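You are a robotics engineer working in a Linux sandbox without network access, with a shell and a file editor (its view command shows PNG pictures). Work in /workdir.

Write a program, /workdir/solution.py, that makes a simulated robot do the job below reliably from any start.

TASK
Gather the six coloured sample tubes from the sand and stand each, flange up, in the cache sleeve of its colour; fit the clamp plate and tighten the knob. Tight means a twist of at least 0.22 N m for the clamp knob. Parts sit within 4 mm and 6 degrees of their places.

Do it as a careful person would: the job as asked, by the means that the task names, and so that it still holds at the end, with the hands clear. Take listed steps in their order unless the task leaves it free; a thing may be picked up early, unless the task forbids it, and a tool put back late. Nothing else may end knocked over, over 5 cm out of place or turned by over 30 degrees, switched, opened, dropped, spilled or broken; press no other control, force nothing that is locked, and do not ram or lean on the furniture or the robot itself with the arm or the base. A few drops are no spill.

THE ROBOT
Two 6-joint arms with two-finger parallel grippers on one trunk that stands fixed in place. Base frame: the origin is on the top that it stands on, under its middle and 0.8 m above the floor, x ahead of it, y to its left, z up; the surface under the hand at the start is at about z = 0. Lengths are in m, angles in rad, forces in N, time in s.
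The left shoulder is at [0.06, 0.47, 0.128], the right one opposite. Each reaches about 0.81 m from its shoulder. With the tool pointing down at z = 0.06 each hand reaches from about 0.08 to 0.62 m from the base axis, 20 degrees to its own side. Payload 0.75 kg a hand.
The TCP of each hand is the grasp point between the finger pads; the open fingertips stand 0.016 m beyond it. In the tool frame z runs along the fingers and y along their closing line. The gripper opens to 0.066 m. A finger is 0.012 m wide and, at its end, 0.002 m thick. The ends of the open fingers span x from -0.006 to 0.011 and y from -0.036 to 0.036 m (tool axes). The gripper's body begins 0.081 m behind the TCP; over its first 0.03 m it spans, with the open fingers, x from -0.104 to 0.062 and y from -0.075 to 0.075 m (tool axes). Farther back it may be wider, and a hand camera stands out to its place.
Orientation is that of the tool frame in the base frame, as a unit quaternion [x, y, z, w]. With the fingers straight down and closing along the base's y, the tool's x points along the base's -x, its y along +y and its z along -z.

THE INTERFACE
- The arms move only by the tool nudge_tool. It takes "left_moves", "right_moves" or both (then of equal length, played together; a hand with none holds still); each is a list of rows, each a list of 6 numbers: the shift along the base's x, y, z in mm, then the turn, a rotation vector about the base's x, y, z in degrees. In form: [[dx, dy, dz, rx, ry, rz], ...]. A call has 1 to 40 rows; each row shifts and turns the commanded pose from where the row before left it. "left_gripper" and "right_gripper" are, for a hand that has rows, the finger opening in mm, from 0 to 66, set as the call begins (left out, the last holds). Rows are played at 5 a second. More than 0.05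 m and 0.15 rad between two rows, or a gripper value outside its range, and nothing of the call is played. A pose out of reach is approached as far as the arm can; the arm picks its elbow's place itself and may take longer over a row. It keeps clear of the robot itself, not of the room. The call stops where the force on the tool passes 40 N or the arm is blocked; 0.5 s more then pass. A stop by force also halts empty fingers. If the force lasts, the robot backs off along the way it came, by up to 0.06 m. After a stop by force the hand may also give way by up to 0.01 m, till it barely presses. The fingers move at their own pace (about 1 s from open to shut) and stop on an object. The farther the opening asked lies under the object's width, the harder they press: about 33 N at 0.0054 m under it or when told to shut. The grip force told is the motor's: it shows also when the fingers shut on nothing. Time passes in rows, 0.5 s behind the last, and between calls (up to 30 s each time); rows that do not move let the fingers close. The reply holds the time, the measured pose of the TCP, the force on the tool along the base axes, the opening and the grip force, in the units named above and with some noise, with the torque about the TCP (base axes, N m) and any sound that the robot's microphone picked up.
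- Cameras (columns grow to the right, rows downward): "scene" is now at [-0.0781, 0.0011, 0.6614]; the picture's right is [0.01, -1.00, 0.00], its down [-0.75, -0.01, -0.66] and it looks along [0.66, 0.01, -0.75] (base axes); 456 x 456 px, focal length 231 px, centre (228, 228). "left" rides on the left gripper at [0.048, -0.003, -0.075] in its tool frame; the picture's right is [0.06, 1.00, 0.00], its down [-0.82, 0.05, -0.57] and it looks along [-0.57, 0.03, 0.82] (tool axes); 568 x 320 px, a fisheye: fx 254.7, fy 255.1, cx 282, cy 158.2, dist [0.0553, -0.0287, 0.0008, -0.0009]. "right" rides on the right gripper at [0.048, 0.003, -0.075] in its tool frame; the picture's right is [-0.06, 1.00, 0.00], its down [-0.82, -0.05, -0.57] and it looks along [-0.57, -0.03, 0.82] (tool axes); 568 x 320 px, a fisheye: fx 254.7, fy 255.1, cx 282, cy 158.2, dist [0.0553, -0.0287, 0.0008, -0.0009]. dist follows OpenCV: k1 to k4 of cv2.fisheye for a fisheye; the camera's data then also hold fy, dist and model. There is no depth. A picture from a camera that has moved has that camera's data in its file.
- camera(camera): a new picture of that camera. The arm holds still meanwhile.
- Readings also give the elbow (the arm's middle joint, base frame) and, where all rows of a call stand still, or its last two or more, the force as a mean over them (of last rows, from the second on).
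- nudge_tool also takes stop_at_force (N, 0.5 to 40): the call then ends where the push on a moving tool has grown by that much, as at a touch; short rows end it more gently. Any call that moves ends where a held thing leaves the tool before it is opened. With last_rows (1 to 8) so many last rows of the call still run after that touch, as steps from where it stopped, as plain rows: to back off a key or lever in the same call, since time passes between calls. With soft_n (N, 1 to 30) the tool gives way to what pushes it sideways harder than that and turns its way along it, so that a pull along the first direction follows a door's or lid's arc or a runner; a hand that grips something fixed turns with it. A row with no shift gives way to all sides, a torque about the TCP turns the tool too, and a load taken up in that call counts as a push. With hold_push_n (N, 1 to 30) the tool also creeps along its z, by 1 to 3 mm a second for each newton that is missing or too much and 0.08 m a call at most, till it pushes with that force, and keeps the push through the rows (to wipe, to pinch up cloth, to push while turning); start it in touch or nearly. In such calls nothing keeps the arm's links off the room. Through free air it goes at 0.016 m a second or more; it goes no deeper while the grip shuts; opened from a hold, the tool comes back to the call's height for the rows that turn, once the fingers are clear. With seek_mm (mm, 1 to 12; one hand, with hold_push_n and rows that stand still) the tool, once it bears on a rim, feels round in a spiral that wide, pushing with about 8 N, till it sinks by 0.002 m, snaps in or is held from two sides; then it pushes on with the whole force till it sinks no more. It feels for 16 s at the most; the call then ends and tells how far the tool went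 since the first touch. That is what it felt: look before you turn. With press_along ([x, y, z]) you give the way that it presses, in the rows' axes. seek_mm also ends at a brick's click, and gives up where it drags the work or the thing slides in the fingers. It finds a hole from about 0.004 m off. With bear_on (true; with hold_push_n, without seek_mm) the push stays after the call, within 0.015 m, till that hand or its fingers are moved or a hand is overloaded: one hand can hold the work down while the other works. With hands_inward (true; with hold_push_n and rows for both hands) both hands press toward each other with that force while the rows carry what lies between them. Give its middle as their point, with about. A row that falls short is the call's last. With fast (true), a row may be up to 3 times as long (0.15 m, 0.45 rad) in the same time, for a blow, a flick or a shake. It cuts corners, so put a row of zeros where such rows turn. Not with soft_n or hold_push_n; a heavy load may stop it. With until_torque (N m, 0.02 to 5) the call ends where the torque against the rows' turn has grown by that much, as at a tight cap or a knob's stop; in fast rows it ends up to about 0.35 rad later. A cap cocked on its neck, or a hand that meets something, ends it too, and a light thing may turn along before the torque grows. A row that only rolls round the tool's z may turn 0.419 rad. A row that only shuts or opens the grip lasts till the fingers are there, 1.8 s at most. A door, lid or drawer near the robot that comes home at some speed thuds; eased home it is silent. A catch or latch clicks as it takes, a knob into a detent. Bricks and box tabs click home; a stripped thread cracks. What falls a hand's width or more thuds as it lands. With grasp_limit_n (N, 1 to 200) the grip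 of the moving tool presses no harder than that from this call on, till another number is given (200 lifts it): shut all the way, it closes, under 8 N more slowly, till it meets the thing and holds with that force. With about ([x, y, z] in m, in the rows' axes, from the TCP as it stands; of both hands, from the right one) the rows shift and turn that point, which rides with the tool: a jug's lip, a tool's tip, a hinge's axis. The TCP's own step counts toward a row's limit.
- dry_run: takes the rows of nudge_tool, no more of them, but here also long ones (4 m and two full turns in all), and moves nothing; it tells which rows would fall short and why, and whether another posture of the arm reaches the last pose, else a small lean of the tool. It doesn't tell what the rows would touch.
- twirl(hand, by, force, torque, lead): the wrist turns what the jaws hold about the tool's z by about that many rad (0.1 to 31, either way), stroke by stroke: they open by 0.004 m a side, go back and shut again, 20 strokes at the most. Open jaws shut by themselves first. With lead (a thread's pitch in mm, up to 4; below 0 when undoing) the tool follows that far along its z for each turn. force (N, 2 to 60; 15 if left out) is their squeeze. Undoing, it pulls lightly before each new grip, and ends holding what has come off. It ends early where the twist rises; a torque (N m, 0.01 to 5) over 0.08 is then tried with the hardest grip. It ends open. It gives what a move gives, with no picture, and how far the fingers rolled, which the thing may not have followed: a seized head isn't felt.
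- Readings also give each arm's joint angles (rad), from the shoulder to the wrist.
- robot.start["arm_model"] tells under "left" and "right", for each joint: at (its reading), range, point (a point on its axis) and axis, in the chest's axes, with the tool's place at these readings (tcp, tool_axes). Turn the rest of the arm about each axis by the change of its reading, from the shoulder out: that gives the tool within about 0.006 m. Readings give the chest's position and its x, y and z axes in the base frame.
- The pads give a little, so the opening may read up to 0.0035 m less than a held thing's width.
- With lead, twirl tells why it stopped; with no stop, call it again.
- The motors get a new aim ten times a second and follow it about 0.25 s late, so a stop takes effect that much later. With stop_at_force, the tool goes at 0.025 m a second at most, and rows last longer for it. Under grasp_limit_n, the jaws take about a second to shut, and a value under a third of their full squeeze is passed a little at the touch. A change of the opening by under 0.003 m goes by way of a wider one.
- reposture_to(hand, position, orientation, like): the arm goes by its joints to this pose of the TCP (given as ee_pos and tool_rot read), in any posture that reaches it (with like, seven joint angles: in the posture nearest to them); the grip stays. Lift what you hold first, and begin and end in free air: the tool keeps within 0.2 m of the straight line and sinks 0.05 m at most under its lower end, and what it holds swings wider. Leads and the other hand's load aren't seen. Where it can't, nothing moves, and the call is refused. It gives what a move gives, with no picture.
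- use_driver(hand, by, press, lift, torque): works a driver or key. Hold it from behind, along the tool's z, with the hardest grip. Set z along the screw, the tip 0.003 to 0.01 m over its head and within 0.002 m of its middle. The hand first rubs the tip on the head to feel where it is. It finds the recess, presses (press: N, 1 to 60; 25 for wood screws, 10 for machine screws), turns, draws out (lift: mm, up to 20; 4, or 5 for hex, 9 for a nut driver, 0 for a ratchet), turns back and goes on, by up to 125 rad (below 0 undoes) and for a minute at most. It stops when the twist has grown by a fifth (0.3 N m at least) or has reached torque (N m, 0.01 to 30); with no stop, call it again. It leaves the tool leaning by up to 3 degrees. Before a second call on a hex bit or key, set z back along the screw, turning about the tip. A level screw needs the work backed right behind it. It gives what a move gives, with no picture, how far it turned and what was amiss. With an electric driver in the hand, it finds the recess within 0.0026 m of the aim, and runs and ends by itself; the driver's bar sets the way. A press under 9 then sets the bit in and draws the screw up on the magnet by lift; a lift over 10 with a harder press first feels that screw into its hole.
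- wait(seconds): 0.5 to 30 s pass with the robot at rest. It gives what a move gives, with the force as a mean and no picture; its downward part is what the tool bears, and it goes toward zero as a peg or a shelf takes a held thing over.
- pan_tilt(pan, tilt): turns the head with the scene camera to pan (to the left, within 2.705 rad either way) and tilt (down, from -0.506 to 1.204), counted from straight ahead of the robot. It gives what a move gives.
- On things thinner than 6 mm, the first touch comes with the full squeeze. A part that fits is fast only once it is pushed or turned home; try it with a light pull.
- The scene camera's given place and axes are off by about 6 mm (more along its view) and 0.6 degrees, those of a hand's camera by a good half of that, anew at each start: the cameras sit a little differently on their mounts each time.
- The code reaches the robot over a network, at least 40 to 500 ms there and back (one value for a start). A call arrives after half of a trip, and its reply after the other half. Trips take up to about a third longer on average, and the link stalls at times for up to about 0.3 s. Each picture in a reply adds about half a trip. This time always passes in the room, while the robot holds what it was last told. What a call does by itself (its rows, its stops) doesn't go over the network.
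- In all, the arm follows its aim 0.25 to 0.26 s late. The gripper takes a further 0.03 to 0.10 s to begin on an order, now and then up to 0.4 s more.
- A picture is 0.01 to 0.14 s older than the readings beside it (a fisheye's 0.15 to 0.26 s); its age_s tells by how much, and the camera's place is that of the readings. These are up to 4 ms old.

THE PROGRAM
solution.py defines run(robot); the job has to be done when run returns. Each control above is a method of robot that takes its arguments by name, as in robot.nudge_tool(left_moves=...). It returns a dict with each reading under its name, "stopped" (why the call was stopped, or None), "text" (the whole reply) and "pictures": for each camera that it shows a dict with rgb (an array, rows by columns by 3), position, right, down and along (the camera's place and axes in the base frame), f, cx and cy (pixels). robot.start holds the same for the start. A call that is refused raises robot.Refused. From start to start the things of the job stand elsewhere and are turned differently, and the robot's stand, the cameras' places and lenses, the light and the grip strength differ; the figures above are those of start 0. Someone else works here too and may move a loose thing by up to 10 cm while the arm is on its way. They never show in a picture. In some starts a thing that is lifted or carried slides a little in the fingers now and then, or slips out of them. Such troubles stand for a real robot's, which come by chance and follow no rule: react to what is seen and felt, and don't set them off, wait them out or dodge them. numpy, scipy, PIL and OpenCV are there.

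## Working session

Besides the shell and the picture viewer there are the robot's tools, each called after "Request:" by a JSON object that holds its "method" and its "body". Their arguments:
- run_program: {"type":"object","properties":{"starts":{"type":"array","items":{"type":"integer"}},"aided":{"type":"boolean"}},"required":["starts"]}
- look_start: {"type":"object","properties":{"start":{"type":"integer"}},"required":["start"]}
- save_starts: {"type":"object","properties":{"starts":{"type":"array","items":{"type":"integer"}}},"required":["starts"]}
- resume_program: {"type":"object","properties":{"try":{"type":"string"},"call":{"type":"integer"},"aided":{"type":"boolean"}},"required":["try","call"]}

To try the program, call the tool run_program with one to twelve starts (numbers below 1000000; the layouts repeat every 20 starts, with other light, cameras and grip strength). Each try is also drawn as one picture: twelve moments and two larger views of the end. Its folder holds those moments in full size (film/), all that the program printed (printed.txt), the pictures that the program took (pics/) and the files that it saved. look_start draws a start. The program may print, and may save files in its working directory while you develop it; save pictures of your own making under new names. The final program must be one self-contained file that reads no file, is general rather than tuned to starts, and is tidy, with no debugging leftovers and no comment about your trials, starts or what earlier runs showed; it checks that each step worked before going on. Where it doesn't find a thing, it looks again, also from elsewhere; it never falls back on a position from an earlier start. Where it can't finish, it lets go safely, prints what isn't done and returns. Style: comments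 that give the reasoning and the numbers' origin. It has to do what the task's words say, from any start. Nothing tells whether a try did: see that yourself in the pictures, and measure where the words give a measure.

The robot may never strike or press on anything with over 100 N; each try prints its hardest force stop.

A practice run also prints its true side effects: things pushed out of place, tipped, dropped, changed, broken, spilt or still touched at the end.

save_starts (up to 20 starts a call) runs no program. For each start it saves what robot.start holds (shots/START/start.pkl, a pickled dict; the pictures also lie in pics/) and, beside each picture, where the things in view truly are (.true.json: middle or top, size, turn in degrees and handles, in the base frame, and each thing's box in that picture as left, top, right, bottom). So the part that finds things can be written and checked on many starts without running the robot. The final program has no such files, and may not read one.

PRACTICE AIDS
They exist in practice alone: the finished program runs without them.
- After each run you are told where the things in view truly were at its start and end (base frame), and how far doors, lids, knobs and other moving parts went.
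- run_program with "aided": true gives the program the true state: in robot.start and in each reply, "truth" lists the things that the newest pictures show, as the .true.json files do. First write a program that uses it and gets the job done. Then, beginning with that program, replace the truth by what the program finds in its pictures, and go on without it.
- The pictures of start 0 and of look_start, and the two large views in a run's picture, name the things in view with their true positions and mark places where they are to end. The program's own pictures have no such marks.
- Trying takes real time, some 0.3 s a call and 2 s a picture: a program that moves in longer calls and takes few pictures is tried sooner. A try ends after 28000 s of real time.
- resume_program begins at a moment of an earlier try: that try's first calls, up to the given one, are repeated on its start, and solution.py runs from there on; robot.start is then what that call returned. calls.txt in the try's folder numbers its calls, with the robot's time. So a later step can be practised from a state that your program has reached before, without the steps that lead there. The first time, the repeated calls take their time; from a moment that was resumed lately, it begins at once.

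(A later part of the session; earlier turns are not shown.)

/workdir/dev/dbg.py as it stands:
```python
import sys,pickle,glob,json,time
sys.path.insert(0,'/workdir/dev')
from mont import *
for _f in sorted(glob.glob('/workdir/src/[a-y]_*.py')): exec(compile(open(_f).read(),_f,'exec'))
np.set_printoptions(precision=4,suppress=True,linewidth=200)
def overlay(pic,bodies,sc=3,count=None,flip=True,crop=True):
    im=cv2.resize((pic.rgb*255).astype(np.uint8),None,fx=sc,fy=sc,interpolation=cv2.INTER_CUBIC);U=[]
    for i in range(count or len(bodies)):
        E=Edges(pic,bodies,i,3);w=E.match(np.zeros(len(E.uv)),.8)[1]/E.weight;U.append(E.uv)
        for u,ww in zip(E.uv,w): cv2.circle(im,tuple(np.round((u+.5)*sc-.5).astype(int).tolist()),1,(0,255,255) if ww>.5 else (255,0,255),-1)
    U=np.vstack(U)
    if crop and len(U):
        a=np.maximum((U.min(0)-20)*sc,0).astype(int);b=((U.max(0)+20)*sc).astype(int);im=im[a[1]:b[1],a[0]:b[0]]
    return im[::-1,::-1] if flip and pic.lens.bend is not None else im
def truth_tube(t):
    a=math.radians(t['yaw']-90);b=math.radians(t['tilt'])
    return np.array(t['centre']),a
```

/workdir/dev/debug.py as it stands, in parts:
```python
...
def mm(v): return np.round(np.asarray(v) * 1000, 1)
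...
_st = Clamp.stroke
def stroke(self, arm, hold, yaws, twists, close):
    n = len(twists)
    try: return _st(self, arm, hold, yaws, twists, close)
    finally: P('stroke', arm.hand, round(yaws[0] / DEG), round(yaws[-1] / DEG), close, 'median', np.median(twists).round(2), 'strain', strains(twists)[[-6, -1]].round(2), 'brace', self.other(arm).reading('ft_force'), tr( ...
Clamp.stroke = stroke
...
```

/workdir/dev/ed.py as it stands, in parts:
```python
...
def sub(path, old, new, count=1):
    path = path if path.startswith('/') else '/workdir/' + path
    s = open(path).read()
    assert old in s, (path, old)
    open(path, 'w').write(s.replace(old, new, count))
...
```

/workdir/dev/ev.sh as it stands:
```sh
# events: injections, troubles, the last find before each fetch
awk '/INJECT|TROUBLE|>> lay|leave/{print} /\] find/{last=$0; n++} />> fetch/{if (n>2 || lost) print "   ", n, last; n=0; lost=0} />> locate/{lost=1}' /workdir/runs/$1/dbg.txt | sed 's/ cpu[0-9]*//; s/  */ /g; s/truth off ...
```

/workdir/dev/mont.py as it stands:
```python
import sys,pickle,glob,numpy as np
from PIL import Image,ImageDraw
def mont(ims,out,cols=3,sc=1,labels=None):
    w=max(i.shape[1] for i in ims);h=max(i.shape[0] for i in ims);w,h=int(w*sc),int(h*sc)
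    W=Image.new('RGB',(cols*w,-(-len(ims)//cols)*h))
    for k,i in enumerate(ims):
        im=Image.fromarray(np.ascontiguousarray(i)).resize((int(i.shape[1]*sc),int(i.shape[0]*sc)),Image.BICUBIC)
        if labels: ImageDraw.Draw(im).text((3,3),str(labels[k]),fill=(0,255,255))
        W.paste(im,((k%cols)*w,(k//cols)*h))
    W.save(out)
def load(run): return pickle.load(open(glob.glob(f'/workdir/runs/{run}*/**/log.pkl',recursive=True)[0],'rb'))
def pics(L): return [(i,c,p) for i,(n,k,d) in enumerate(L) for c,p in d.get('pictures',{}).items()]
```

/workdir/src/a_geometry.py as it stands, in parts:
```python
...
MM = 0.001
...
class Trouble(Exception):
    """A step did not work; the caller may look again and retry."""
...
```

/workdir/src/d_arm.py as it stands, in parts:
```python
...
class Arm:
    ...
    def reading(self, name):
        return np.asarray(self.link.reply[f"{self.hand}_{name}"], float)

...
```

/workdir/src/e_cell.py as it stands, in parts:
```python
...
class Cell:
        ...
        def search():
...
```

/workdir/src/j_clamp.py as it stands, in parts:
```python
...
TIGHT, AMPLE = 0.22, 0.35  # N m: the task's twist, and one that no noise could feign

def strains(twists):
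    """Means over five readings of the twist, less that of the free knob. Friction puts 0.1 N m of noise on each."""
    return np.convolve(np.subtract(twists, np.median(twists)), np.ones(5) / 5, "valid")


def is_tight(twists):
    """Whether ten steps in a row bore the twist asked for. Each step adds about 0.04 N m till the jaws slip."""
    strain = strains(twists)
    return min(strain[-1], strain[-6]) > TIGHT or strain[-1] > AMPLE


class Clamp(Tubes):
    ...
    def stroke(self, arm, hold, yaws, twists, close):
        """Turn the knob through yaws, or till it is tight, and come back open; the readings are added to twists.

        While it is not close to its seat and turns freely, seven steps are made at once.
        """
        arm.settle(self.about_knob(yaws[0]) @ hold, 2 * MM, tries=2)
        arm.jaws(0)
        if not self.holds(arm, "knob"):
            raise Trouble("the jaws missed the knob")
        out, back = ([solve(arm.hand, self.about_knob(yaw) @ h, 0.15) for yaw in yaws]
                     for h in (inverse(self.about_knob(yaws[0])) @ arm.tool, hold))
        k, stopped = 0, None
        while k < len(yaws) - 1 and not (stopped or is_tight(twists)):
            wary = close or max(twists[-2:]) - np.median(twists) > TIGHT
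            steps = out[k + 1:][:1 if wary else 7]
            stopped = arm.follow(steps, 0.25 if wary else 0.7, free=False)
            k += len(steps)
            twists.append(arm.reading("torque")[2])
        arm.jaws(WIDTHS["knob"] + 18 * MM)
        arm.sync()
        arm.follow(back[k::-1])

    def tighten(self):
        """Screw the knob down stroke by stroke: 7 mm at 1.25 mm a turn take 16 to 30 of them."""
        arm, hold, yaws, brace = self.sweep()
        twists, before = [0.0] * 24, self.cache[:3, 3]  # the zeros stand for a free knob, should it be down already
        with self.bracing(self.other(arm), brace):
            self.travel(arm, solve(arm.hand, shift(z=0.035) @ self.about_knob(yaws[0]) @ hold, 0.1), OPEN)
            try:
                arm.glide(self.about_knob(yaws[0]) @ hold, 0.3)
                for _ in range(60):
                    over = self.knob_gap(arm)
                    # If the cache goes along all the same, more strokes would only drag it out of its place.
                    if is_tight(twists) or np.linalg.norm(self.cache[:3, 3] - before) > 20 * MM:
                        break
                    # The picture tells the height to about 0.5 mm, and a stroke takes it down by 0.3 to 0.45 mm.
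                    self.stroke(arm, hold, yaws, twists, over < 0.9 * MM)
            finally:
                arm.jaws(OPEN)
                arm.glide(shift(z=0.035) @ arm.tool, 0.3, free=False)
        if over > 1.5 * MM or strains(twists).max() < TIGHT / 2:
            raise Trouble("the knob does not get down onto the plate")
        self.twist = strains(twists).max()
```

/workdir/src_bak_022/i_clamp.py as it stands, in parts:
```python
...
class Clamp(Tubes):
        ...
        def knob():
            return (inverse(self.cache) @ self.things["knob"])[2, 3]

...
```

```bash
cd /workdir && cat > dev/t15.py <<'EOF'
"""When do small things show up at new places?"""
import pickle, sys, numpy as np, glob
np.set_printoptions(precision=3, suppress=True, linewidth=200)
f = glob.glob(f'/workdir/runs/{sys.argv[1]}*/log.pkl')[0]
L = pickle.load(open(f, 'rb'))
seen = []
for i, (name, k, r) in enumerate(L):
    if name != 'camera': continue
    for t in r.get('truth') or []:
        if not any(w in t['name'] for w in ('crumb', 'pebble', 'stone')): continue
        c = np.array(t['centre']); key = (t['name'], tuple(sorted(t.get('size') or ())))
        for s in seen:
            if s[0] == key and np.linalg.norm(s[1] - c) < 0.012: s[3] = i + 1; break
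        else: seen.append([key, c, i + 1, i + 1])
import collections
by = collections.defaultdict(list)
for s in seen: by[s[0]].append(s[1:])
for k, v in by.items():
    if len(v) > 1 or len(sys.argv) > 2: print(k[0], (np.array(k[1]) * 1000).round().astype(int), ' -> '.join(f"{(c*1000).round().astype(int)}@{a}-{b}" for c, a, b in v))
EOF
python dev/t15.py 027_start42 all| cut -c1-250; echo; python dev/t15.py 027_start40 | cut -c1-250; echo;  python dev/t15.py 027_start49 | cut -c1-250
```

```text
gravel stone [ 9 12 20] [237 326   5]@5-289
pebble [ 9 21 27] [267 343   4]@5-289
pebble [17 20 25] [289 357   8]@5-289
gravel stone [ 7  8 11] [247 340   3]@5-131
pebble [ 9 17 22] [246 363   5]@5-289
crust crumb [ 8 10 14] [338 107   4]@7-321 -> [521 142   4]@13-13
crust crumb [ 7  9 11] [316  93   4]@7-317 -> [353 160   4]@7-321
crust crumb [ 6  9 11] [389 112   3]@7-321 -> [255 102   3]@7-273 -> [ 364 -312    3]@36-205
crust crumb [ 6  7 12] [368   2   3]@7-321 -> [310 310   3]@135-135
crust crumb [6 9 9] [323  -9   3]@7-317
crust crumb [ 7  7 10] [353 233   2]@9-121
crust crumb [ 7 10 12] [309 182   4]@9-299
crust crumb [ 7 11 13] [322 220   3]@9-123 -> [ 304 -129    4]@20-335 -> [ 546 -225    3]@22-250 -> [269 218   3]@137-137
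crust crumb [6 6 9] [344 -46   3]@11-321 -> [488 218   3]@13-293 -> [ 385 -291    1]@43-205
crust crumb [8 8 9] [251 147   4]@11-299
crust crumb [ 8  9 12] [539 115   4]@13-13
crust crumb [ 6  7 10] [560 185   3]@13-295 -> [ 543 -490    3]@36-149 -> [ 575 -523    3]@149-149
crust crumb [ 8 12 14] [525  64   4]@13-13
crust crumb [ 8  8 13] [604 142   4]@13-295
crust crumb [ 8 11 15] [632 140   4]@13-540
crust crumb [5 6 9] [ 361 -194    3]@20-540 -> [ 546 -322    3]@139-199
crust crumb [ 8 12 13] [ 334 -202    4]@20-479
crust crumb [ 6  9 10] [ 377 -210    3]@20-540
pebble [ 7  9 10] [ 428 -128    3]@20-335
crust crumb [ 8 10 15] [307 -85   4]@20-282
crust crumb [ 7  9 13] [ 314 -238    3]@20-335 -> [ 255 -241    4]@51-193 -> [363 340   3]@123-135 -> [316 319   4]@135-135 -> [ 582 -424    3]@139-143
crust crumb [6 7 9] [ 550 -192    3]@22-250
pebble [11 14 18] [ 539 -146    9]@22-250
crust crumb [5 7 9] [ 541 -171    3]@22-250
crust crumb [6 8 9] [ 544 -255    3]@22-185
flat pebble [16 23 29] [ 479 -160    8]@22-335
crust crumb [ 5  7 10] [ 482 -204    2]@22-205
crust crumb [ 7  8 11] [ 511 -138    4]@22-250 -> [269 256   3]@96-102
pebble [6 7 8] [ 421 -136    3]@26-282
crust crumb [ 5  5 10] [ 453 -225    3]@26-335
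crust crumb [7 7 9] [ 471 -135    4]@26-250
speckled stone [34 35 55] [329 381  17]@32-193
gravel stone [18 19 27] [239 462   9]@32-32
long stone [21 24 39] [289 505  10]@32-32
crust crumb [ 6  9 12] [449 241   3]@34-242
pebble [11 13 15] [516 239   6]@34-242
crust crumb [7 8 9] [440 289   4]@34-237
crust crumb [ 8 10 12] [545 271   4]@34-242
crust crumb [ 8  9 14] [571 260   4]@34-242
crust crumb [ 6 10 11] [ 427 -409    3]@36-143
crust crumb [ 6  8 11] [ 478 -342    3]@36-205 -> [587 293   3]@214-237 -> [762 168   3]@504-540
pebble [ 9 12 15] [ 517 -320    4]@36-199
crust crumb [ 8 11 13] [ 269 -213    4]@38-254 -> [ 589 -346    4]@139-149
crust crumb [5 8 8] [ 304 -253    3]@51-193
pebble [ 6 14 17] [594   1   3]@61-195
pebble [ 8 16 19] [634  31   4]@61-540
pebble [ 9 10 13] [ 515 -103    5]@94-250
crust crumb [ 7 12 14] [316 262   4]@96-225 -> [432 159   4]@118-321 -> [295 286   4]@135-135 -> [743  25   4]@342-540
crust crumb [ 9 12 13] [315 275   4]@96-135
crust crumb [ 7  9 12] [604 -58   4]@118-118
crust crumb [ 6  7 11] [433 146   3]@118-321
crust crumb [ 8  8 10] [ 575 -107    4]@118-286
crust crumb [ 8  9 13] [403 333   4]@123-231 -> [542 342   4]@214-242
crust crumb [ 9 10 15] [461 329   5]@218-242
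pebble [12 20 25] [270 377   6]@289-289
crust crumb [ 6  8 10] [689  98   3]@342-540

crust crumb [ 7  8 11] [269 306   3]@5-241 -> [511 -88   4]@22-288
crust crumb [ 7 12 14] [295 336   4]@5-241 -> [316 312   4]@97-126 -> [432 209   4]@115-228
crust crumb [ 8 10 14] [338 157   4]@7-277 -> [521 192   4]@9-243
crust crumb [ 7  9 11] [316 143   4]@7-277 -> [353 210   4]@7-277 -> [542  -9   3]@224-228
crust crumb [ 6  9 11] [389 162   3]@7-277 -> [255 152   3]@7-272 -> [ 364 -262    3]@42-291
crust crumb [6 6 9] [488 268   3]@9-126 -> [344   4   3]@11-291 -> [ 385 -241    1]@42-234
pebble [17 20 25] [615 314   9]@9-254 -> [289 407   8]@236-236
crust crumb [ 7 11 13] [322 270   3]@13-126 -> [304 -79   4]@15-219 -> [ 546 -175    3]@22-195
crust crumb [ 8 10 15] [307 -35   4]@15-219 -> [608 289   4]@245-562
crust crumb [5 6 9] [ 361 -144    3]@20-234 -> [ 546 -272    3]@139-201
crust crumb [ 7  9 13] [ 314 -188    3]@20-234 -> [ 582 -374    3]@36-38 -> [ 255 -191    4]@52-58 -> [363 390   3]@249-249 -> [624 234   5]@298-629
crust crumb [ 8 11 13] [ 269 -163    4]@20-58 -> [ 589 -296    4]@185-185
crust crumb [ 6  9 12] [449 291   3]@34-249 -> [627 351   3]@254-254
crust crumb [ 6  7 10] [560 235   3]@34-629 -> [ 543 -440    3]@36-185
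crust crumb [7 8 9] [440 339   4]@34-228 -> [606 347   4]@245-254
crust crumb [ 6  8 11] [ 478 -292    3]@36-201 -> [529 -34   3]@210-214 -> [588 343   3]@245-254

pebble [17 20 25] [239 357   8]@5-1019 -> [565 264   9]@206-1051
crust crumb [ 7  9 13] [266 319   4]@5-1019 -> [ 264 -238    3]@22-1027 -> [ 532 -424    3]@36-1055 -> [ 205 -241    4]@59-1027 -> [574 184   5]@206-1055 -> [313 340   3]@380-1029
crust crumb [ 8 10 14] [288 107   4]@7-1023 -> [471 142   4]@9-551
crust crumb [ 7  9 11] [266  93   4]@7-1023 -> [303 160   4]@7-1021 -> [492 -59   3]@9-9 -> [ 617 -316    4]@218-1049
crust crumb [ 6  9 11] [339 112   3]@7-1023 -> [205 102   3]@7-1021 -> [ 314 -312    3]@44-1035
crust crumb [ 6  7 12] [318   2   3]@7-1002 -> [260 310   3]@200-1019
crust crumb [ 8  9 12] [489 115   4]@9-1055 -> [ 703 -174    4]@218-1047
crust crumb [ 6  9 12] [399 241   3]@9-1010 -> [577 301   3]@206-1041
crust crumb [ 7 11 13] [272 220   3]@11-1027 -> [ 254 -129    4]@20-976 -> [ 496 -225    3]@24-1010
crust crumb [ 8  8 13] [554 142   4]@13-1055 -> [ 593 -138    4]@83-1049
crust crumb [5 6 9] [ 311 -194    3]@20-971 -> [ 496 -322    3]@161-944
crust crumb [ 8 10 15] [257 -85   4]@22-1002 -> [558 239   4]@206-1055
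crust crumb [6 6 9] [294 -46   3]@22-976 -> [438 218   3]@34-1015 -> [ 335 -291    1]@44-1053
crust crumb [5 7 9] [ 491 -171    3]@24-875 -> [597 310   2]@206-1041
crust crumb [ 8 11 13] [ 219 -213    4]@28-1025 -> [ 539 -346    4]@36-944
crust crumb [ 6  7 10] [510 185   3]@34-1055 -> [ 493 -490    3]@161-1055 -> [ 525 -523    3]@167-578
crust crumb [7 8 9] [390 289   4]@34-1010 -> [556 297   4]@206-1043
crust crumb [ 6  8 11] [ 428 -342    3]@36-964 -> [537 293   3]@204-1043 -> [ 667 -224    3]@218-1049 -> [712 168   3]@310-998
crust crumb [ 7  8 11] [219 256   3]@42-1027 -> [ 461 -138    4]@83-875 -> [ 609 -237    4]@218-1049
crust crumb [ 7 12 14] [266 262   4]@42-1017 -> [382 159   4]@92-616 -> [245 286   4]@198-1017
crust crumb [ 8  9 13] [353 333   4]@115-1029 -> [492 342   4]@204-1041
```

```bash
cd /workdir && cat > dev/t15.py <<'EOF'
"""When do small things move or turn?"""
import pickle, sys, numpy as np, glob
for run in sys.argv[1:]:
  for f in sorted(glob.glob(f'/workdir/runs/{run}*/log.pkl')):
    L = pickle.load(open(f, 'rb')); seen = []; out = []
    for i, (name, k, r) in enumerate(L):
        if name != 'camera': continue
        now = [t for t in r.get('truth') or [] if any(w in t['name'] for w in ('crumb', 'pebble', 'stone'))]
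        fresh = []
        for t in now:
            c = np.array(t['centre']); key = (t['name'], tuple(t.get('size') or ()))
            m = [s for s in seen if s['key'] == key and np.linalg.norm(s['c'] - c) < 0.0025 and abs((s['yaw'] - t['yaw'] + 180) % 360 - 180) < 8]
            if m: m[0]['last'] = i + 1
            else: fresh.append((t, c, key))
        for t, c, key in fresh:
            m = [s for s in seen if s['key'] == key and s['last'] < i + 1 and np.linalg.norm(s['c'] - c) < 0.04]
            if m:
                s = min(m, key=lambda s: np.linalg.norm(s['c'] - c))
                out.append(f"  {t['name']} {(s['c']*1000).round().astype(int)} moved {np.linalg.norm(s['c']-c)*1000:.0f} turn {(t['yaw']-s['yaw']+180)%360-180:.0f} tilt {s['tilt']}->{t['tilt']} between {s['last']} and {i+1}")
                s.update(c=c, yaw=t['yaw'], tilt=t['tilt'], last=i + 1)
            else: seen.append(dict(key=key, c=c, yaw=t['yaw'], tilt=t['tilt'], last=i + 1))
    print(f.split('/')[-2]); print('\n'.join(out))
EOF
python dev/t15.py 027 | cut -c1-200
```

```text
027_start34

027_start35

027_start40
  crust crumb [295 336   4] moved 32 turn 30 tilt 0->0 between 5 and 97
  crust crumb [316 312   4] moved 32 turn -30 tilt 0->0 between 126 and 241
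027_start41

027_start42
  crust crumb [545 271   4] moved 10 turn 13 tilt 0->52 between 34 and 214
  pebble [516 239   6] moved 4 turn 5 tilt 0->40 between 218 and 223
027_start43
  crust crumb [295 336   4] moved 32 turn 30 tilt 0->0 between 32 and 97
027_start44

027_start46
  crust crumb [295 336   4] moved 32 turn 30 tilt 0->0 between 5 and 94
027_start47

027_start49
```

```bash
cd /workdir && tail -3 runs/027_start42/calls.txt | cut -c1-300; grep -il "pushed" runs/027_start42/*.txt; sed -n 160,300p runs/027_start42/dbg.txt | grep -v "checkpoint" | sed 's/ cpu[0-9]*//; s/ d \[[^]]*\] e \[[^]]*\]//; s/ F \[.*//; s/  */ /g' | grep "^\[" | awk -F'[][ ]' '$2>=124 && $2<=137 || $2>=212 && $2<=232' | cut -c1-170
```

```text
544 1807.5 s reposture_to
545 1813.4 s nudge_tool
546 1819.5 s nudge_tool
[124 458s] follow left to [410. 248. 26.] mm [2.1 0.4 1.3] w 45.0
[125 460s] follow left to [410. 248. 26.] mm [-0. 1.3 0.1] w 45.0
[126 461s] jaws left 0 -> 27.8 32.6
[127 464s] STOPPED nudge_tool stopped in row 12 (left hand): the held thing left the tool; the commanded pose is now the measured one clock: 464.5
[127 464s] follow left to [410. 248. 86.] mm [-0.9 -0.4 -2.8] w 0.2
[127 464s] TROUBLE the purple slipped out of the fingers
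[127 464s] watch left purple [] grip change [0. 0. 0.] [ 0. -0. 0.] origin in cache [ 87. 347.4 64.9] lean 86.4 truth off [ 0.9 36.9 55.8] tilt 93 yaw -71.0
[127 464s] in_line purple [317.8 64.9] 
[129 471s] follow left to [250. 330. 300.] mm [-2.9 0.8 2.6] w 0.2
[130 475s] follow right to [ 250. -330. 300.] mm [-2.4 -0.4 5.6] w 65.6
[132 482s] follow left to [384. 52. 189.] mm [ 3.7 2. -7.1] w 65.9
[133 482s] follow_cache 0.0 [([0.69], [46.0]), ([0.69], [46.0]), ([0.69], [377.0])]
[133 482s] >> locate ['purple']
[134 488s] follow left to [374. 262. 151.] mm [-0.2 -1.3 -0. ] w 65.9
[135 488s] find 135 purple 0.66 at [462. 234. 16.] lean 87 truth off [ 4.1 0.5 -0.5] tilt 93 yaw -71.0 5 [(0.66, 118), (0.66, 117), (0.28, 57), (0.14, 32)]
[136 496s] follow left to [418. 149. 144.] mm [-0.3 0.4 -2.7] w 65.9
[137 496s] find 137 purple 0.7 at [461. 232. 15.] lean 86 truth off [ 3.4 -0.5 -0.6] tilt 93 yaw -71.0 2 [(0.7, 119), (0.7, 119)]
[137 496s] >> fetch ['yellow']
[137 496s] >> take ['right', 'yellow']
[212 777s] find 212 blue 0.71 at [262. -87. 18.] lean 86 truth off [-0.1 -4. 1.5] tilt 93 yaw 177.0 2 [(0.71, 147), (0.71, 147)]
[212 777s] >> fetch ['purple']
[212 777s] >> take ['left', 'purple']
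[213 785s] follow left to [521. 265. 78.] mm [-0.3 -0.5 -2.2] w 65.9
[214 785s] find 214 purple 0.65 at [461. 232. 14.] lean 87 truth off [ 3. -1.3 -1.5] tilt 93 yaw -71.0 2 [(0.65, 154), (0.65, 153)]
[215 789s] follow left to [512. 260. 54.] mm [ 2.1 1.9 -5.2] w 45.1
```

```bash
cd /workdir && cat > dev/t16.py <<'EOF'
"""Small things seen at places/attitudes that the clean runs of the layout never show."""
import pickle, sys, numpy as np, glob, collections, os
def small(r): return [t for t in r.get('truth') or [] if any(w in t['name'] for w in ('crumb', 'pebble', 'stone'))]
runs = {}
for f in sorted(glob.glob('/workdir/runs/0[12]*/log.pkl')):
    n = f.split('/')[-2]
    if n[:3] not in ('013', '023', '024', '027'): continue
    L = pickle.load(open(f, 'rb'))
    c = next((t for _, _, r in L for t in r.get('truth') or [] if t['name'] == 'sample cache'), None)
    if c is None: continue
    o = np.array(c['centre']) * (1, 1, 0)
    slips = [i + 1 for i, (_, _, r) in enumerate(L) if r.get('stopped') and 'left the tool' in r['stopped']]
    runs[n] = (o, slips, [(i + 1, t) for i, (name, k, r) in enumerate(L) if name == 'camera' for t in small(r)], L)
ref = collections.defaultdict(list)
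for n, (o, slips, obs, L) in runs.items():
    for i, t in obs:
        if not slips or i < slips[0]:
            key = (t['name'], tuple(t['size'])); c = np.array(t['centre']) - o
            if not any(np.linalg.norm(c - p) < 0.003 for p, *_ in ref[key]): ref[key].append((c, t['yaw'], t['tilt'], n, i))
pickle.dump({k: v for k, v in ref.items()}, open('/workdir/dev/crumbs.pkl', 'wb'))
print(sum(len(v) for v in ref.values()), 'reference things')
for n, (o, slips, obs, L) in runs.items():
    if not slips: continue
    print(n, 'slips', slips); shown = []
    for s in slips:
        def tubes(rng):
            d = {}
            for i in rng:
                if L[i][0] == 'camera':
                    for t in L[i][2].get('truth') or []:
                        if 'sample tube' in t['name'] or 'clamp' in t['name']: d.setdefault(t['name'], np.array(t['centre']))
            return d
        a, b = tubes(range(s - 1, 0, -1)), tubes(range(s, min(s + 30, len(L))))
        k, r = L[s - 1][1], L[s - 1][2]; hand = 'left' if 'left_moves' in k else 'right'
        print('   slip', s, 'tcp', (np.array(r[hand + '_ee_pos']) * 1000).round().astype(int), [(m.split()[0] + m.split()[1][:1], (a[m] * 1000).round().astype(int).tolist(), (b[m] * 1000).round().astype(int).tolist()) for m in a if m in b and np.linalg.norm(a[m] - b[m]) > 0.004][:2])
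    for i, t in obs:
        key = (t['name'], tuple(t['size'])); c = np.array(t['centre']) - o
        if any(np.linalg.norm(c - p) < 0.004 and abs((y - t['yaw'] + 180) % 360 - 180) < 15 and abs(tl - t['tilt']) < 15 for p, y, tl, *_ in ref[key]): continue
        if any(k == key and np.linalg.norm(c - p) < 0.004 for k, p in shown): continue
        shown.append((key, c))
        if not ref[key]: continue
        p, y, tl, *_ = min(ref[key], key=lambda e: np.linalg.norm(e[0] - c))
        print(f"      @{i} {t['name']} {((c+o)*1000).round().astype(int)} moved {np.linalg.norm(c-p)*1000:.0f} turn {(t['yaw']-y+180)%360-180:.0f} tilt {t['tilt']}")
EOF
python dev/t16.py | cut -c1-200 | head -90
```

```text
160 reference things
013_start11 slips [107, 205]
   slip 107 tcp [ 286 -170  133] [('blues', [419, -266, 73], [246, -331, 24])]
   slip 205 tcp [411 255  86] [('purples', [456, 270, 16], [453, 265, 16])]
023_start1 slips [56, 73, 133]
   slip 56 tcp [ 211 -129   86] [('reds', [212, -89, 16], [203, -103, 16])]
   slip 73 tcp [322 151 173] [('greens', [231, 135, 73], [279, 140, 16])]
   slip 133 tcp [ 201 -141   84] [('reds', [203, -103, 16], [210, -110, 16])]
      @81 crust crumb [264 183   3] moved 6 turn 1 tilt 28
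      @81 crust crumb [252 103   3] moved 16 turn 127 tilt 58
      @81 crust crumb [251 234   2] moved 24 turn -15 tilt 154
      @140 crust crumb [ 229 -215    4] moved 11 turn -32 tilt 0
      @241 crust crumb [216 237   3] moved 69 turn -55 tilt 28
      @302 crust crumb [309 -87   3] moved 41 turn -158 tilt 163
023_start12 slips [199]
   slip 199 tcp [265 -38  52] [('blues', [263, -83, 75], [298, -84, 15])]
023_start3 slips [174]
   slip 174 tcp [415 293  83] []
      @279 crust crumb [645 -83   3] moved 5 turn 26 tilt 73
024_start28 slips [63, 240]
   slip 63 tcp [297 100 161] [('greens', [279, 135, 74], [282, 123, 16])]
   slip 240 tcp [250 -45 208] [('blues', [258, -82, 67], [164, -76, 16])]
027_start40 slips [229]
   slip 229 tcp [452  17 327] [('clampp', [458, 184, 108], [486, 370, 17])]
027_start42 slips [127, 189]
   slip 127 tcp [405 254  80] [('purples', [456, 270, 16], [458, 233, 16])]
   slip 189 tcp [ 468 -271   82] [('blues', [419, -265, 16], [420, -254, 16])]
      @137 crust crumb [269 218   3] moved 53 turn 7 tilt 0
      @214 crust crumb [555 269   4] moved 8 turn 10 tilt 52
      @223 pebble [519 241   5] moved 4 turn 5 tilt 40
027_start49 slips [62, 185]
   slip 62 tcp [ 211 -144   84] [('reds', [212, -89, 16], [208, -92, 16])]
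   slip 185 tcp [220   1 256] [('yellows', [213, -91, 73], [-657, -156, -784])]
```

```bash
cd /workdir && cat dev/m2.py | head -30; python dev/m2.py 027_start42 1 121,123,135,137,214,218,223,231
```

```text
from mont import *
import re
fs=sorted(glob.glob(f'/workdir/runs/{sys.argv[1]}*/pic_*.pkl'),key=lambda f:int(re.findall(r'pic_(\d+)',f)[0]))
num=lambda f:int(re.findall(r'pic_(\d+)',f)[0])
if len(sys.argv)>3: fs=[f for f in fs if num(f) in set(map(int,sys.argv[3].split(',')))] if ',' in sys.argv[3] else [f for f in fs if int(sys.argv[3].split('-')[0])<=num(f)<=int(sys.argv[3].split('-')[1])]
D=[pickle.load(open(f,'rb')) for f in fs]
sc=float(sys.argv[2]) if len(sys.argv)>2 else 1
mont([d['data']['rgb'][::-1,::-1] if d['arm'] else d['data']['rgb'][100:420] for d in D],'/workdir/v/a.png',cols=max(1,int(3.01/sc)),sc=sc,labels=[(num(f),d['arm']) for f,d in zip(fs,D)])
```

View /workdir/v/a.png

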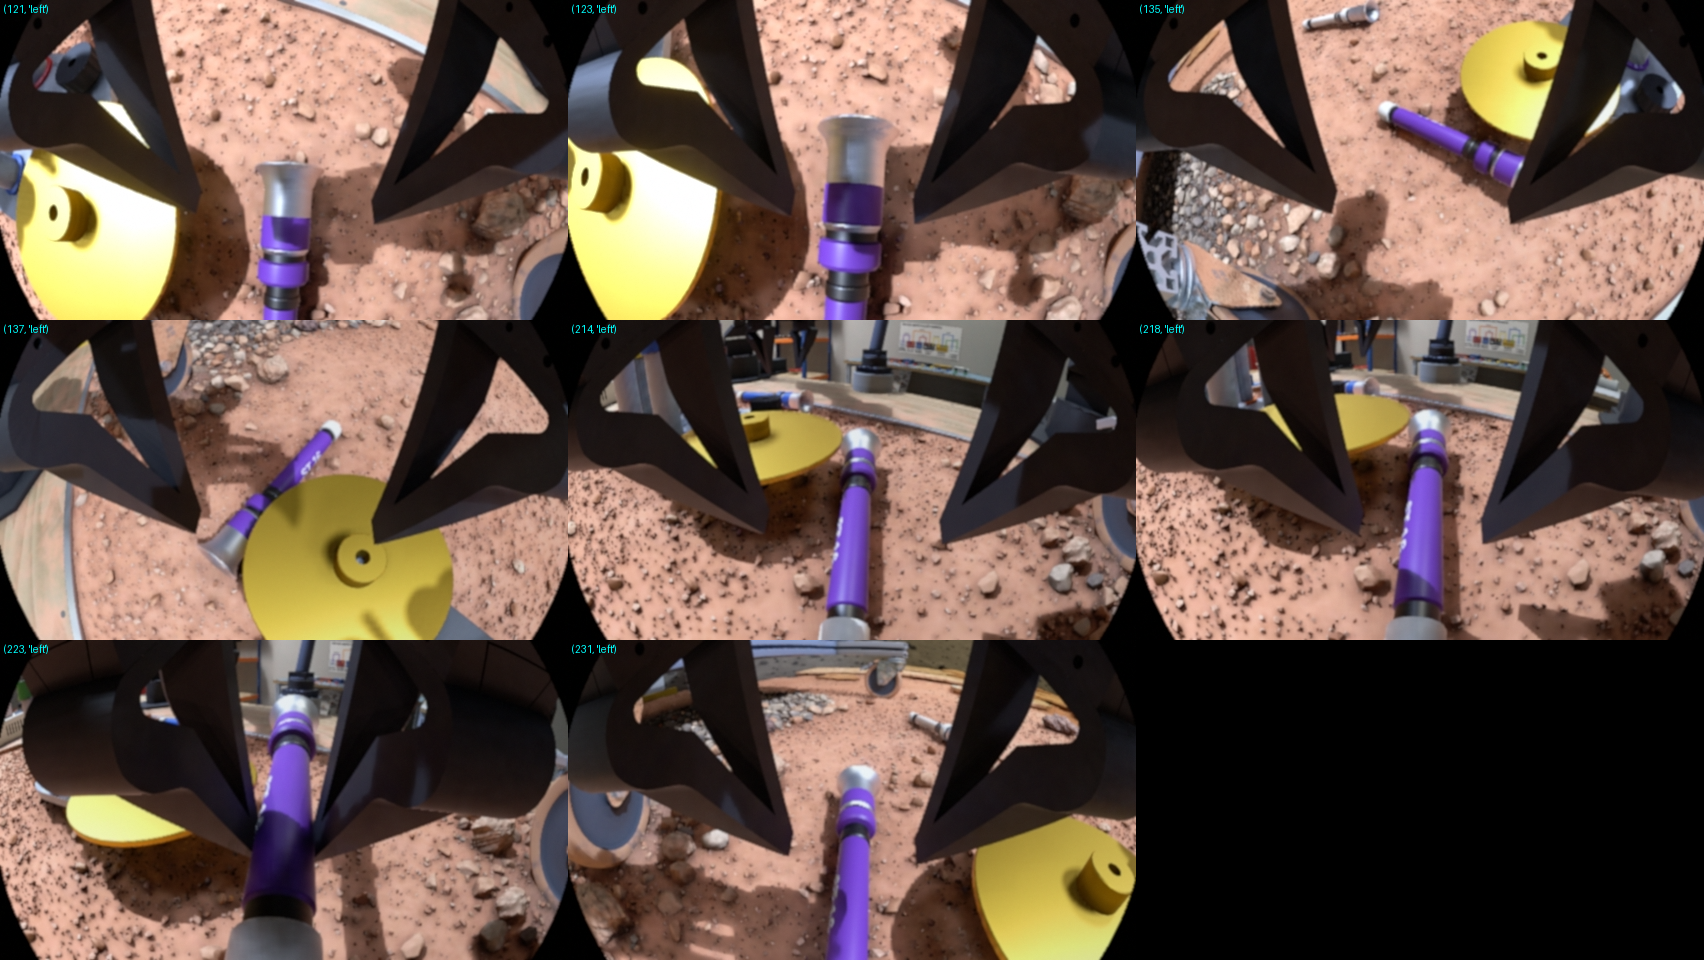

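```bash
cd /workdir && cat > dev/t17.py <<'EOF'
"""Strokes of the tightening: per step torque and width; saved for rule tests."""
import pickle, sys, numpy as np, glob, re
out = {}
for f in sorted(glob.glob('/workdir/runs/02[67]*/log.pkl')):
    n = f.split('/')[-2]; L = pickle.load(open(f, 'rb'))
    dbg = open(f.replace('log.pkl', 'dbg.txt')).read()
    m = re.search(r'\[(\d+) [^\]]*\] stroke (\w+)', dbg)
    if not m: continue
    hand = m.group(2)
    t0 = re.search(r'\[(\d+) [^\]]*\] >> tighten', dbg)
    off = len(L) - int(re.findall(r'\[(\d+) ', dbg)[-1])
    ends = [int(x) + off for x in re.findall(r'\[(\d+) [^\]]*\] stroke ', dbg)]
    closes = re.findall(r'\] stroke \w+ -?\d+ -?\d+ (\w+)', dbg)
    strokes = []
    for e, close in zip(ends, closes):
        i = e - 1
        while not (L[i][0] == 'nudge_tool' and L[i][1].get(hand + '_gripper') == 0): i -= 1
        j = i + 1
        while L[j][1].get(hand + '_gripper') is None: j += 1
        def tr(k):
            while L[k][0] != 'camera': k += 1
            d = {t['name']: t for t in L[k][2].get('truth') or []}
            return (d['clamp knob']['yaw'], d['clamp plate']['yaw'], d['clamp knob']['centre'][2]) if 'clamp knob' in d and 'clamp plate' in d else None
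        strokes.append(dict(close=close == 'True', w0=L[i][2][hand + '_grip_width'] * 1000, force=L[i][2][hand + '_grip_force'], w=[L[k][2][hand + '_grip_width'] * 1000 for k in range(i + 1, j)], m=[L[k][2][hand + '_torque'][2] for k in range(i + 1, j)], after=tr(j)))
    out[n] = strokes
pickle.dump(out, open('/workdir/dev/strokes.pkl', 'wb'))
for n, S in out.items():
    print(n, len(S), 'force', round(np.median([s['force'] for s in S]), 1))
    prev = None
    for k, s in enumerate(S):
        a = s['after']; turn = None if not (a and prev) else (round((prev[0] - a[0]) % 360), round((prev[1] - a[1] + 180) % 360 - 180))
        prev = a
        if s['close'] and (k >= len(S) - 5):
            print('  ', k, turn, len(s['w']), 'dw', ''.join(str(min(9, int(round(abs(d) * 10)))) for d in np.diff([s['w0']] + s['w'])), 'm', ''.join(str(int(np.clip(round(m * 10), 0, 9))) for m in s['m']))
EOF
python dev/t17.py | cut -c1-160
```

```text
Traceback (most recent call last):
  File "/workdir/dev/t17.py", line 17, in <module>
    while not (L[i][0] == 'nudge_tool' and L[i][1].get(hand + '_gripper') == 0): i -= 1
               ~^^^
IndexError: list index out of range
```

```bash
cd /workdir && sed -i "s/runs\/02\[67\]\*\/log.pkl/runs\/027*\/log.pkl/" dev/t17.py && python dev/t17.py | cut -c1-160
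```

```text
Traceback (most recent call last):
  File "/workdir/dev/t17.py", line 17, in <module>
    while not (L[i][0] == 'nudge_tool' and L[i][1].get(hand + '_gripper') == 0): i -= 1
               ~^^^
IndexError: list index out of range
```

```bash
cd /workdir && python - <<'EOF'
import pickle,re
L=pickle.load(open('/workdir/runs/027_start34/log.pkl','rb'))
dbg=open('/workdir/runs/027_start34/dbg.txt').read()
print(len(L), re.findall(r'\[(\d+) [^\]]*\] stroke (\w+)', dbg)[:3], re.findall(r'\[(\d+) ', dbg)[-3:])
for i in range(300,312): print(i+1, L[i][0], {k:v for k,v in L[i][1].items() if 'moves' not in k})
EOF
```

```text
674 [('440', 'right'), ('449', 'right'), ('457', 'right')] ['671', '673', '674']
301 camera {'camera': 'left'}
302 nudge_tool {}
303 camera {'camera': 'left'}
304 nudge_tool {}
305 nudge_tool {}
306 nudge_tool {}
307 nudge_tool {}
308 camera {'camera': 'left'}
309 nudge_tool {}
310 camera {'camera': 'left'}
311 nudge_tool {}
312 nudge_tool {}
```

```bash
cd /workdir && python - <<'EOF'
import pickle,re
L=pickle.load(open('/workdir/runs/027_start34/log.pkl','rb'))
for i in range(430,450): print(i+1, L[i][0], {k:v for k,v in L[i][1].items() if 'moves' not in k and 'gripper' in k})
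EOF
grep -n "^\[43[0-9] \|^\[44[0-9] " runs/027_start34/dbg.txt | cut -c1-100 | head -30
```

```text
431 nudge_tool {}
432 camera {}
433 nudge_tool {}
434 nudge_tool {}
435 nudge_tool {'right_gripper': 0.0}
436 nudge_tool {}
437 nudge_tool {}
438 nudge_tool {}
439 nudge_tool {'right_gripper': 58.0}
440 nudge_tool {}
441 camera {}
442 nudge_tool {}
443 nudge_tool {}
444 nudge_tool {'right_gripper': 0.0}
445 nudge_tool {}
446 nudge_tool {}
447 nudge_tool {}
448 nudge_tool {'right_gripper': 58.0}
449 nudge_tool {}
450 camera {}
534:[430 1179s cpu357]  follow right to [463. -35. 312.] d [  -59   937  -943   843  -463 -1017] e [
535:[431 1182s cpu357]  follow right to [463. -35. 277.] d [   4  -43  174   42  -86 -109] e [-1  8 
536:[432 1182s cpu357] sight_post True [([0.66, 0.78, 0.08], [123.0, 107.0, 1.0])] cache [462.9 -29.
537:[433 1184s cpu357]  follow right to [463. -35. 278.] d [  2 -10  -2   5   5   2] e [0 3 2 0 0 5]
538:[434 1186s cpu357]  follow right to [463. -35. 278.] d [ 0 -2 -3  0  1 -4] e [ 0  2 -4  0 -1 -3]
539:[435 1188s cpu357]  jaws right 0 -> 38.5 32.8
540:[436 1191s cpu357]  follow right to [460. -33. 278.] d [ 168 -262  410 -442 -609  655] e [-2  0 
541:[437 1195s cpu357]  follow right to [458. -31. 278.] d [  231    43   -59 -1066   125  1349] e [
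542:[438 1198s cpu357]  follow right to [458. -28. 278.] d [ 123  285 -456 -262  568  407] e [ -4  -
543:[439 1200s cpu357]  jaws right 58.0 -> 58.4 0.0
544:[440 1205s cpu357]  follow right to [463. -35. 278.] d [ -515   -59   105  1743   -92 -2382] e [
545:[440 1205s cpu357] stroke right 95 -5 False median 0.0 strain [0.   0.01] brace [-2.8  3.3 14.8]
546:[440 1205s cpu357] checkpoint 440 stroke
547:[441 1205s cpu358] sight_post True [([0.58, 0.81, 0.18], [110.0, 89.0, 2.0])] cache [463.1 -29. 
548:[442 1207s cpu358]  follow right to [463. -35. 276.] d [ 0  9 -5  1 -4  1] e [ 0 -2 -1  2 -3  1]
549:[443 1209s cpu358]  follow right to [463. -35. 276.] d [ 0  2  0 -2  4  0] e [ 0  5 -1 -5 -2  0]
550:[444 1211s cpu358]  jaws right 0 -> 38.9 32.8
551:[445 1214s cpu358]  follow right to [460. -33. 274.] d [ 166 -263  413 -431 -611  650] e [-2  1 
552:[446 1218s cpu358]  follow right to [458. -31. 274.] d [  231    39   -54 -1069   117  1357] e [
553:[447 1221s cpu358]  follow right to [457. -28. 274.] d [ 125  281 -446 -266  565  417] e [ -6  -
554:[448 1222s cpu358]  jaws right 58.0 -> 57.9 0.1
555:[449 1228s cpu358]  follow right to [463. -35. 276.] d [ -512   -56    95  1732   -89 -2393] e [
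556:[449 1228s cpu358] stroke right 95 -5 False median 0.0 strain [-0.01  0.07] brace [-4.1  4.9 14.
557:[449 1228s cpu358] checkpoint 449 stroke
```

```bash
cd /workdir && sed -i "s/^    off = .*/    off = 0/" dev/t17.py && python dev/t17.py | cut -c1-160
```

```text
027_start34 23 force 32.8
   19 (101, 0) 20 dw 00000100000000000000 m 20212001110001011211
   20 (100, 0) 20 dw 00000000000000000000 m 12111100100000001100
   21 (92, 0) 20 dw 00000000000000103015 m 00200000000001221132
   22 (32, 0) 20 dw 28200014240361175126 m 32324211523024543142
027_start35 25 force 30.9
   20 (106, 0) 21 dw 000000000000000000000 m 211211101100100111101
   21 (91, 0) 21 dw 000001010000000014410 m 222211101010000202023
   22 (18, 2) 21 dw 148112221730944073302 m 323321330421060332043
   23 (6, 0) 21 dw 226112735002336414343 m 354420232002035342135
   24 (0, 0) 2 dw 54 m 44
027_start40 34 force 33.0
   29 (39, 0) 15 dw 000013029117513 m 333232130121244
   30 (4, 2) 15 dw 420757209400320 m 333321132222133
   31 (5, 1) 15 dw 461502631853040 m 423254323242334
   32 (4, 2) 15 dw 133004433085413 m 010324413434223
   33 (0, 0) 1 dw 6 m 4
027_start41 18 force 26.0
   16 (122, 0) 25 dw 0000000000010000000000000 m 1212221201000110110110101
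   17 (78, 0) 25 dw 0000000000320600204305301 m 2222220220000101344333243
027_start42 22 force 32.9
   19 (107, 0) 21 dw 000000000000000000000 m 122112021010011011111
   20 (98, 0) 21 dw 000000020000001000003 m 021001212010000222343
   21 (3, 1) 7 dw 6504349 m 1434423
027_start43 37 force 23.0
   32 (3, 1) 16 dw 9344055132428267 m 2343124322133342
   33 (2, 1) 16 dw 6334326430456602 m 2030211411332344
   34 (3, 1) 16 dw 3420047609140230 m 4122351152441323
   35 (3, 1) 16 dw 3581063182052181 m 3332800441132245
   36 (3, 2) 16 dw 5085463361095126 m 3321024132244440
027_start44 18 force 33.0
   15 (136, 0) 26 dw 00000100001100001004020000 m 22212221210001102110112200
   16 (117, 0) 26 dw 00003000500030010035100135 m 11201121010102101012223544
   17 (3, 0) 5 dw 10321 m 44353
027_start46 28 force 30.9
   24 (78, 0) 16 dw 0000000001000000 m 1110010000000001
   25 (81, 0) 16 dw 0000000000000000 m 1110101111011011
   26 (82, 0) 16 dw 0000003000000300 m 0100211010232212
   27 (25, 0) 8 dw 63101030 m 22225368
027_start47 18 force 32.7
   15 (134, 0) 26 dw 02400400001000100000000000 m 11211111001000000000121111
   16 (120, 1) 26 dw 10000000001000000200140110 m 00012200000012201121122455
   17 (4, 0) 5 dw 73742 m 13445
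```

```bash
cd /workdir && cat > dev/t18.py <<'EOF'
import pickle, numpy as np
S = pickle.load(open('/workdir/dev/strokes.pkl', 'rb'))
def strains(t): return np.convolve(np.subtract(t, np.median(t)), np.ones(5) / 5, "valid")
for n, strokes in S.items():
    tw, jo, fired = [0.0] * 24, [0.0] * 24, {}
    freemax = 0
    for k, s in enumerate(strokes):
        for i, (m, d) in enumerate(zip(s['m'], np.abs(np.diff([s['w0']] + s['w'])))):
            tw.append(m); jo.append(d); st = strains(tw); J = sum(jo[-20:])
            rules = dict(old=min(st[-1], st[-6]) > .22 or st[-1] > .35, j40=J > 4, j40s=J > 4 and st[-20:].max() > .22, j50s=J > 5 and st[-20:].max() > .22, j60=J > 6)
            for r, v in rules.items():
                if v and r not in fired: fired[r] = f"{k}.{i}({st.max():.2f})"
    prev = None; turns = []
    for s in strokes:
        a = s['after']; turns.append(None if not (a and prev) else round((prev[0] - a[0]) % 360)); prev = a
    first = next(k for k in range(3, len(turns)) if turns[k] is not None and turns[k] < 0.93 * np.median([t for t in turns[1:10] if t]) )
    print(n[4:], 'med', np.median(tw).round(2), 'first short stroke', first, turns[first:], fired)
EOF
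python dev/t18.py
```

```text
start34 med 0.05 first short stroke 21 [92, 32] {'j40': '22.12(0.25)', 'j40s': '22.12(0.25)', 'j50s': '22.15(0.25)', 'old': '22.19(0.31)'}
start35 med 0.08 first short stroke 21 [91, 18, 6, 0] {'j40': '22.10(0.21)', 'j60': '22.16(0.21)', 'j40s': '23.2(0.31)', 'j50s': '23.2(0.31)', 'old': '24.1(0.30)'}
start40 med 0.08 first short stroke 29 [39, 4, 5, 4, 0] {'j40': '30.1(0.27)', 'j40s': '30.1(0.27)', 'j50s': '30.4(0.29)', 'j60': '30.6(0.28)', 'old': '33.0(0.26)'}
start41 med 0.08 first short stroke 17 [78] {'old': '17.24(0.27)'}
start42 med 0.06 first short stroke 21 [3] {'old': '21.6(0.27)'}
start43 med 0.13 first short stroke 27 [41, 7, 4, 5, 4, 3, 2, 3, 3, 3] {'j40': '27.15(0.25)', 'j40s': '27.15(0.25)', 'j50s': '28.3(0.25)', 'j60': '28.5(0.24)'}
start44 med 0.1 first short stroke 16 [117, 3] {'old': '17.4(0.33)'}
start46 med 0.05 first short stroke 27 [25] {'old': '27.7(0.42)'}
start47 med 0.08 first short stroke 16 [120, 4] {'old': '17.4(0.30)'}
```

```bash
cd /workdir && cp -r src src_bak_027 && cat dev/ed.py && cd dev && python - <<'EOF'
from ed import *
sub('j_clamp', '''def strains(twists):
    """Means over five readings of the twist, less that of the free knob. Friction puts 0.1 N m of noise on each."""
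    return np.convolve(np.subtract(twists, np.median(twists)), np.ones(5) / 5, "valid")


def is_tight(twists):
    """Whether ten steps in a row bore the twist asked for. Each step adds about 0.04 N m till the jaws slip."""
    strain = strains(twists)
    return min(strain[-1], strain[-6]) > TIGHT or strain[-1] > AMPLE
''', '''class Feel:
    """What the hand felt at each step round the knob: the twist, and by how much the jaws' opening changed."""

    def __init__(self):
        self.twists, self.jolts = [0.0] * 24, []  # the zeros stand for a free knob, should it be down already

    def strains(self, count=5):
        """Running means of the twist, less that of the free knob. Friction puts 0.1 N m of noise on each reading."""
        return np.convolve(np.subtract(self.twists, np.median(self.twists)), np.ones(count) / count, "valid")

    def stalled(self):
        """Whether ten steps in a row bore the twist asked for, or the jaws have slipped for a whole stroke.

        Once the knob is down, each step adds about 0.04 N m, until the jaws slip at 0.3 N m or more. They then
        ride over its knurls, which changes their opening by 0.3 mm a step and makes the twist swing.
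        """
        strains = self.strains()
        return min(strains[-1], strains[-6]) > TIGHT or strains[-1] > AMPLE or sum(self.jolts[-40:]) > 8 * MM
''')
sub('j_clamp', '''    def stroke(self, arm, hold, yaws, twists, close):
        """Turn the knob through yaws, or till it is tight, and come back open; the readings are added to twists.
''', '''    def stroke(self, arm, hold, yaws, feel, close):
        """Turn the knob through yaws, or till it stalls, and come back open; the readings are added to feel.
''')
sub('j_clamp', '''not (stopped or is_tight(twists)):
            wary = close or max(twists[-2:]) - np.median(twists) > TIGHT
            steps = out[k + 1:][:1 if wary else 7]
''', '''not (stopped or feel.stalled()):
            wary = close or feel.strains(1)[-2:].max() > TIGHT
            steps, width = out[k + 1:][:1 if wary else 7], arm.width
''')
sub('j_clamp', '''            twists.append(arm.reading("torque")[2])
''', '''            feel.twists.append(arm.reading("torque")[2])
            feel.jolts.append(abs(arm.width - width))
''')
sub('j_clamp', '''        twists, before = [0.0] * 24, self.cache[:3, 3]  # the zeros stand for a free knob, should it be down already
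''', '''        feel, before = Feel(), self.cache[:3, 3]
''')
sub('j_clamp', 'if is_tight(twists) or', 'if feel.stalled() or')
sub('j_clamp', 'self.stroke(arm, hold, yaws, twists, over', 'self.stroke(arm, hold, yaws, feel, over')
sub('j_clamp', '''strains(twists).max() < TIGHT / 2:
            raise Trouble("the knob does not get down onto the plate")
        self.twist = strains(twists).max()''', '''feel.strains().max() < TIGHT / 2:
            raise Trouble("the knob does not get down onto the plate")
        self.twist = feel.strains().max()''')
import re
p='/workdir/dev/debug.py'; s=open(p).read()
s=s.replace('''def stroke(self, arm, hold, yaws, twists, close):
    n = len(twists)
    try: return _st(self, arm, hold, yaws, twists, close)''','''def stroke(self, arm, hold, yaws, feel, close):
    twists = feel.twists; n = len(twists)
    try: return _st(self, arm, hold, yaws, feel, close)''').replace("strains(twists)[[-6, -1]].round(2),", "feel.strains()[[-6, -1]].round(2), 'jolts', mm(sum(feel.jolts[-40:])),")
open(p,'w').write(s)
EOF
grep -n "is_tight\|strains(twists)" ../src/*.py debug.py; cat t2.py | head -60; cat fake.py
```

```text
import glob
def sub(path, old, new, count=1):
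    path = path if path.startswith('/') else '/workdir/' + path
    s = open(path).read()
    assert old in s, (path, old)
    open(path, 'w').write(s.replace(old, new, count))
def anysub(old,new):
    fs=[f for f in glob.glob('/workdir/src/*.py') if old in open(f).read()]
    assert len(fs)==1,(old,fs);sub(fs[0],old,new)
../src/j_clamp.py:11:def strains(twists):
../src/j_clamp.py:16:def is_tight(twists):
../src/j_clamp.py:18:    strain = strains(twists)
../src/j_clamp.py:152:        while k < len(yaws) - 1 and not (stopped or is_tight(twists)):
../src/j_clamp.py:173:                    if is_tight(twists) or np.linalg.norm(self.cache[:3, 3] - before) > 20 * MM:
../src/j_clamp.py:180:        if over > 1.5 * MM or strains(twists).max() < TIGHT / 2:
../src/j_clamp.py:182:        self.twist = strains(twists).max()
debug.py:147:    finally: P('stroke', arm.hand, round(yaws[0] / DEG), round(yaws[-1] / DEG), close, 'median', np.median(twists).round(2), 'strain', strains(twists)[[-6, -1]].round(2), 'brace', self.other(arm).reading('ft_force'), tr('plate'), (np.array(twists[n:]) * 100).round().astype(int).tolist(), tr()); checkpoint(self, 'stroke')
exec(open('fake.py').read())
def az(T): return round(math.atan2(T[1,2],T[0,2])/DEG)
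def hook(j):
    def take(arm,name,hold):
        T=j.things[name]@hold
        print('  take',name,arm.hand,'az',az(T),'dip',round(-math.asin(T[2,2])/DEG),np.round(j.grasp_merit(arm,name,j.things[name],hold,j.around(name)),2),end=' ')
        j.things.pop(name);arm.load,arm.grip=name,in_jaws(inverse(hold))
    def lay(arm,spot):
        print('lay',apply(spot,SHAPES[arm.load].middle),'lean',round(lean(spot)/DEG),az(spot),end=' ');j.things[arm.load]=spot;arm.load=None
    j.take,j.lay=take,lay
def do(j,name):
    t0=time.time();arm=j.fetch(name)
    if arm:
        yaw=j.best_yaw(arm);print('yaw',round(yaw/DEG),round(j.place_merit(arm,name,yaw,inverse(arm.grip),j.obstacles()),2),end=' ');arm.load=None;j.things[name]=j.seat(name);j.done.add(name)
    print('t',round(time.time()-t0,1))
if __name__=='__main__' and len(sys.argv)<2:
  for k in (0,1,2):
    j=world(k,Job);t0=time.time();j.list_ways();print('layout',k,{c:len(w) for c,w in j.ways.items()},time.time()-t0);hook(j)
    while len(j.done)<6: do(j,j.next_tube())
    do(j,'plate');do(j,'knob');t0=time.time();a,h,y,b=j.sweep();print(time.time()-t0,b is not None,a.hand,round(-math.asin(h[2,2])/DEG),y[0]/DEG,y[-1]/DEG)
exec(open('/workdir/dev/dbg.py').read())
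class FR:
    Refused=ValueError
    def __init__(s,k): s.start=pickle.load(open(f'/workdir/shots/{k}/start.pkl','rb'))
def world(k,cls):
    j=cls(FR(k));tr={t['name']:t for t in json.load(open(f'/workdir/shots/{k}/pics/000_scene.true.json'))['things']}
    p=tr['clamp plate']['centre'];j.cache=shift(p[0],p[1]-.1675)
    for n in STOWED: j.things[n]=j.cache@STOWED[n]
    for c in COLOURS:
        m,yaw=truth_tube(tr[c+' sample tube']);j.things[c]=lying(m[0],m[1],yaw)
    j.beds=[j.things[c] for c in COLOURS]
    return jTraceback (most recent call last):
  File "<stdin>", line 2, in <module>
  File "/workdir/dev/ed.py", line 4, in sub
    s = open(path).read()
        ~~~~^^^^^^
FileNotFoundError: [Errno 2] No such file or directory: '/workdir/j_clamp'
```

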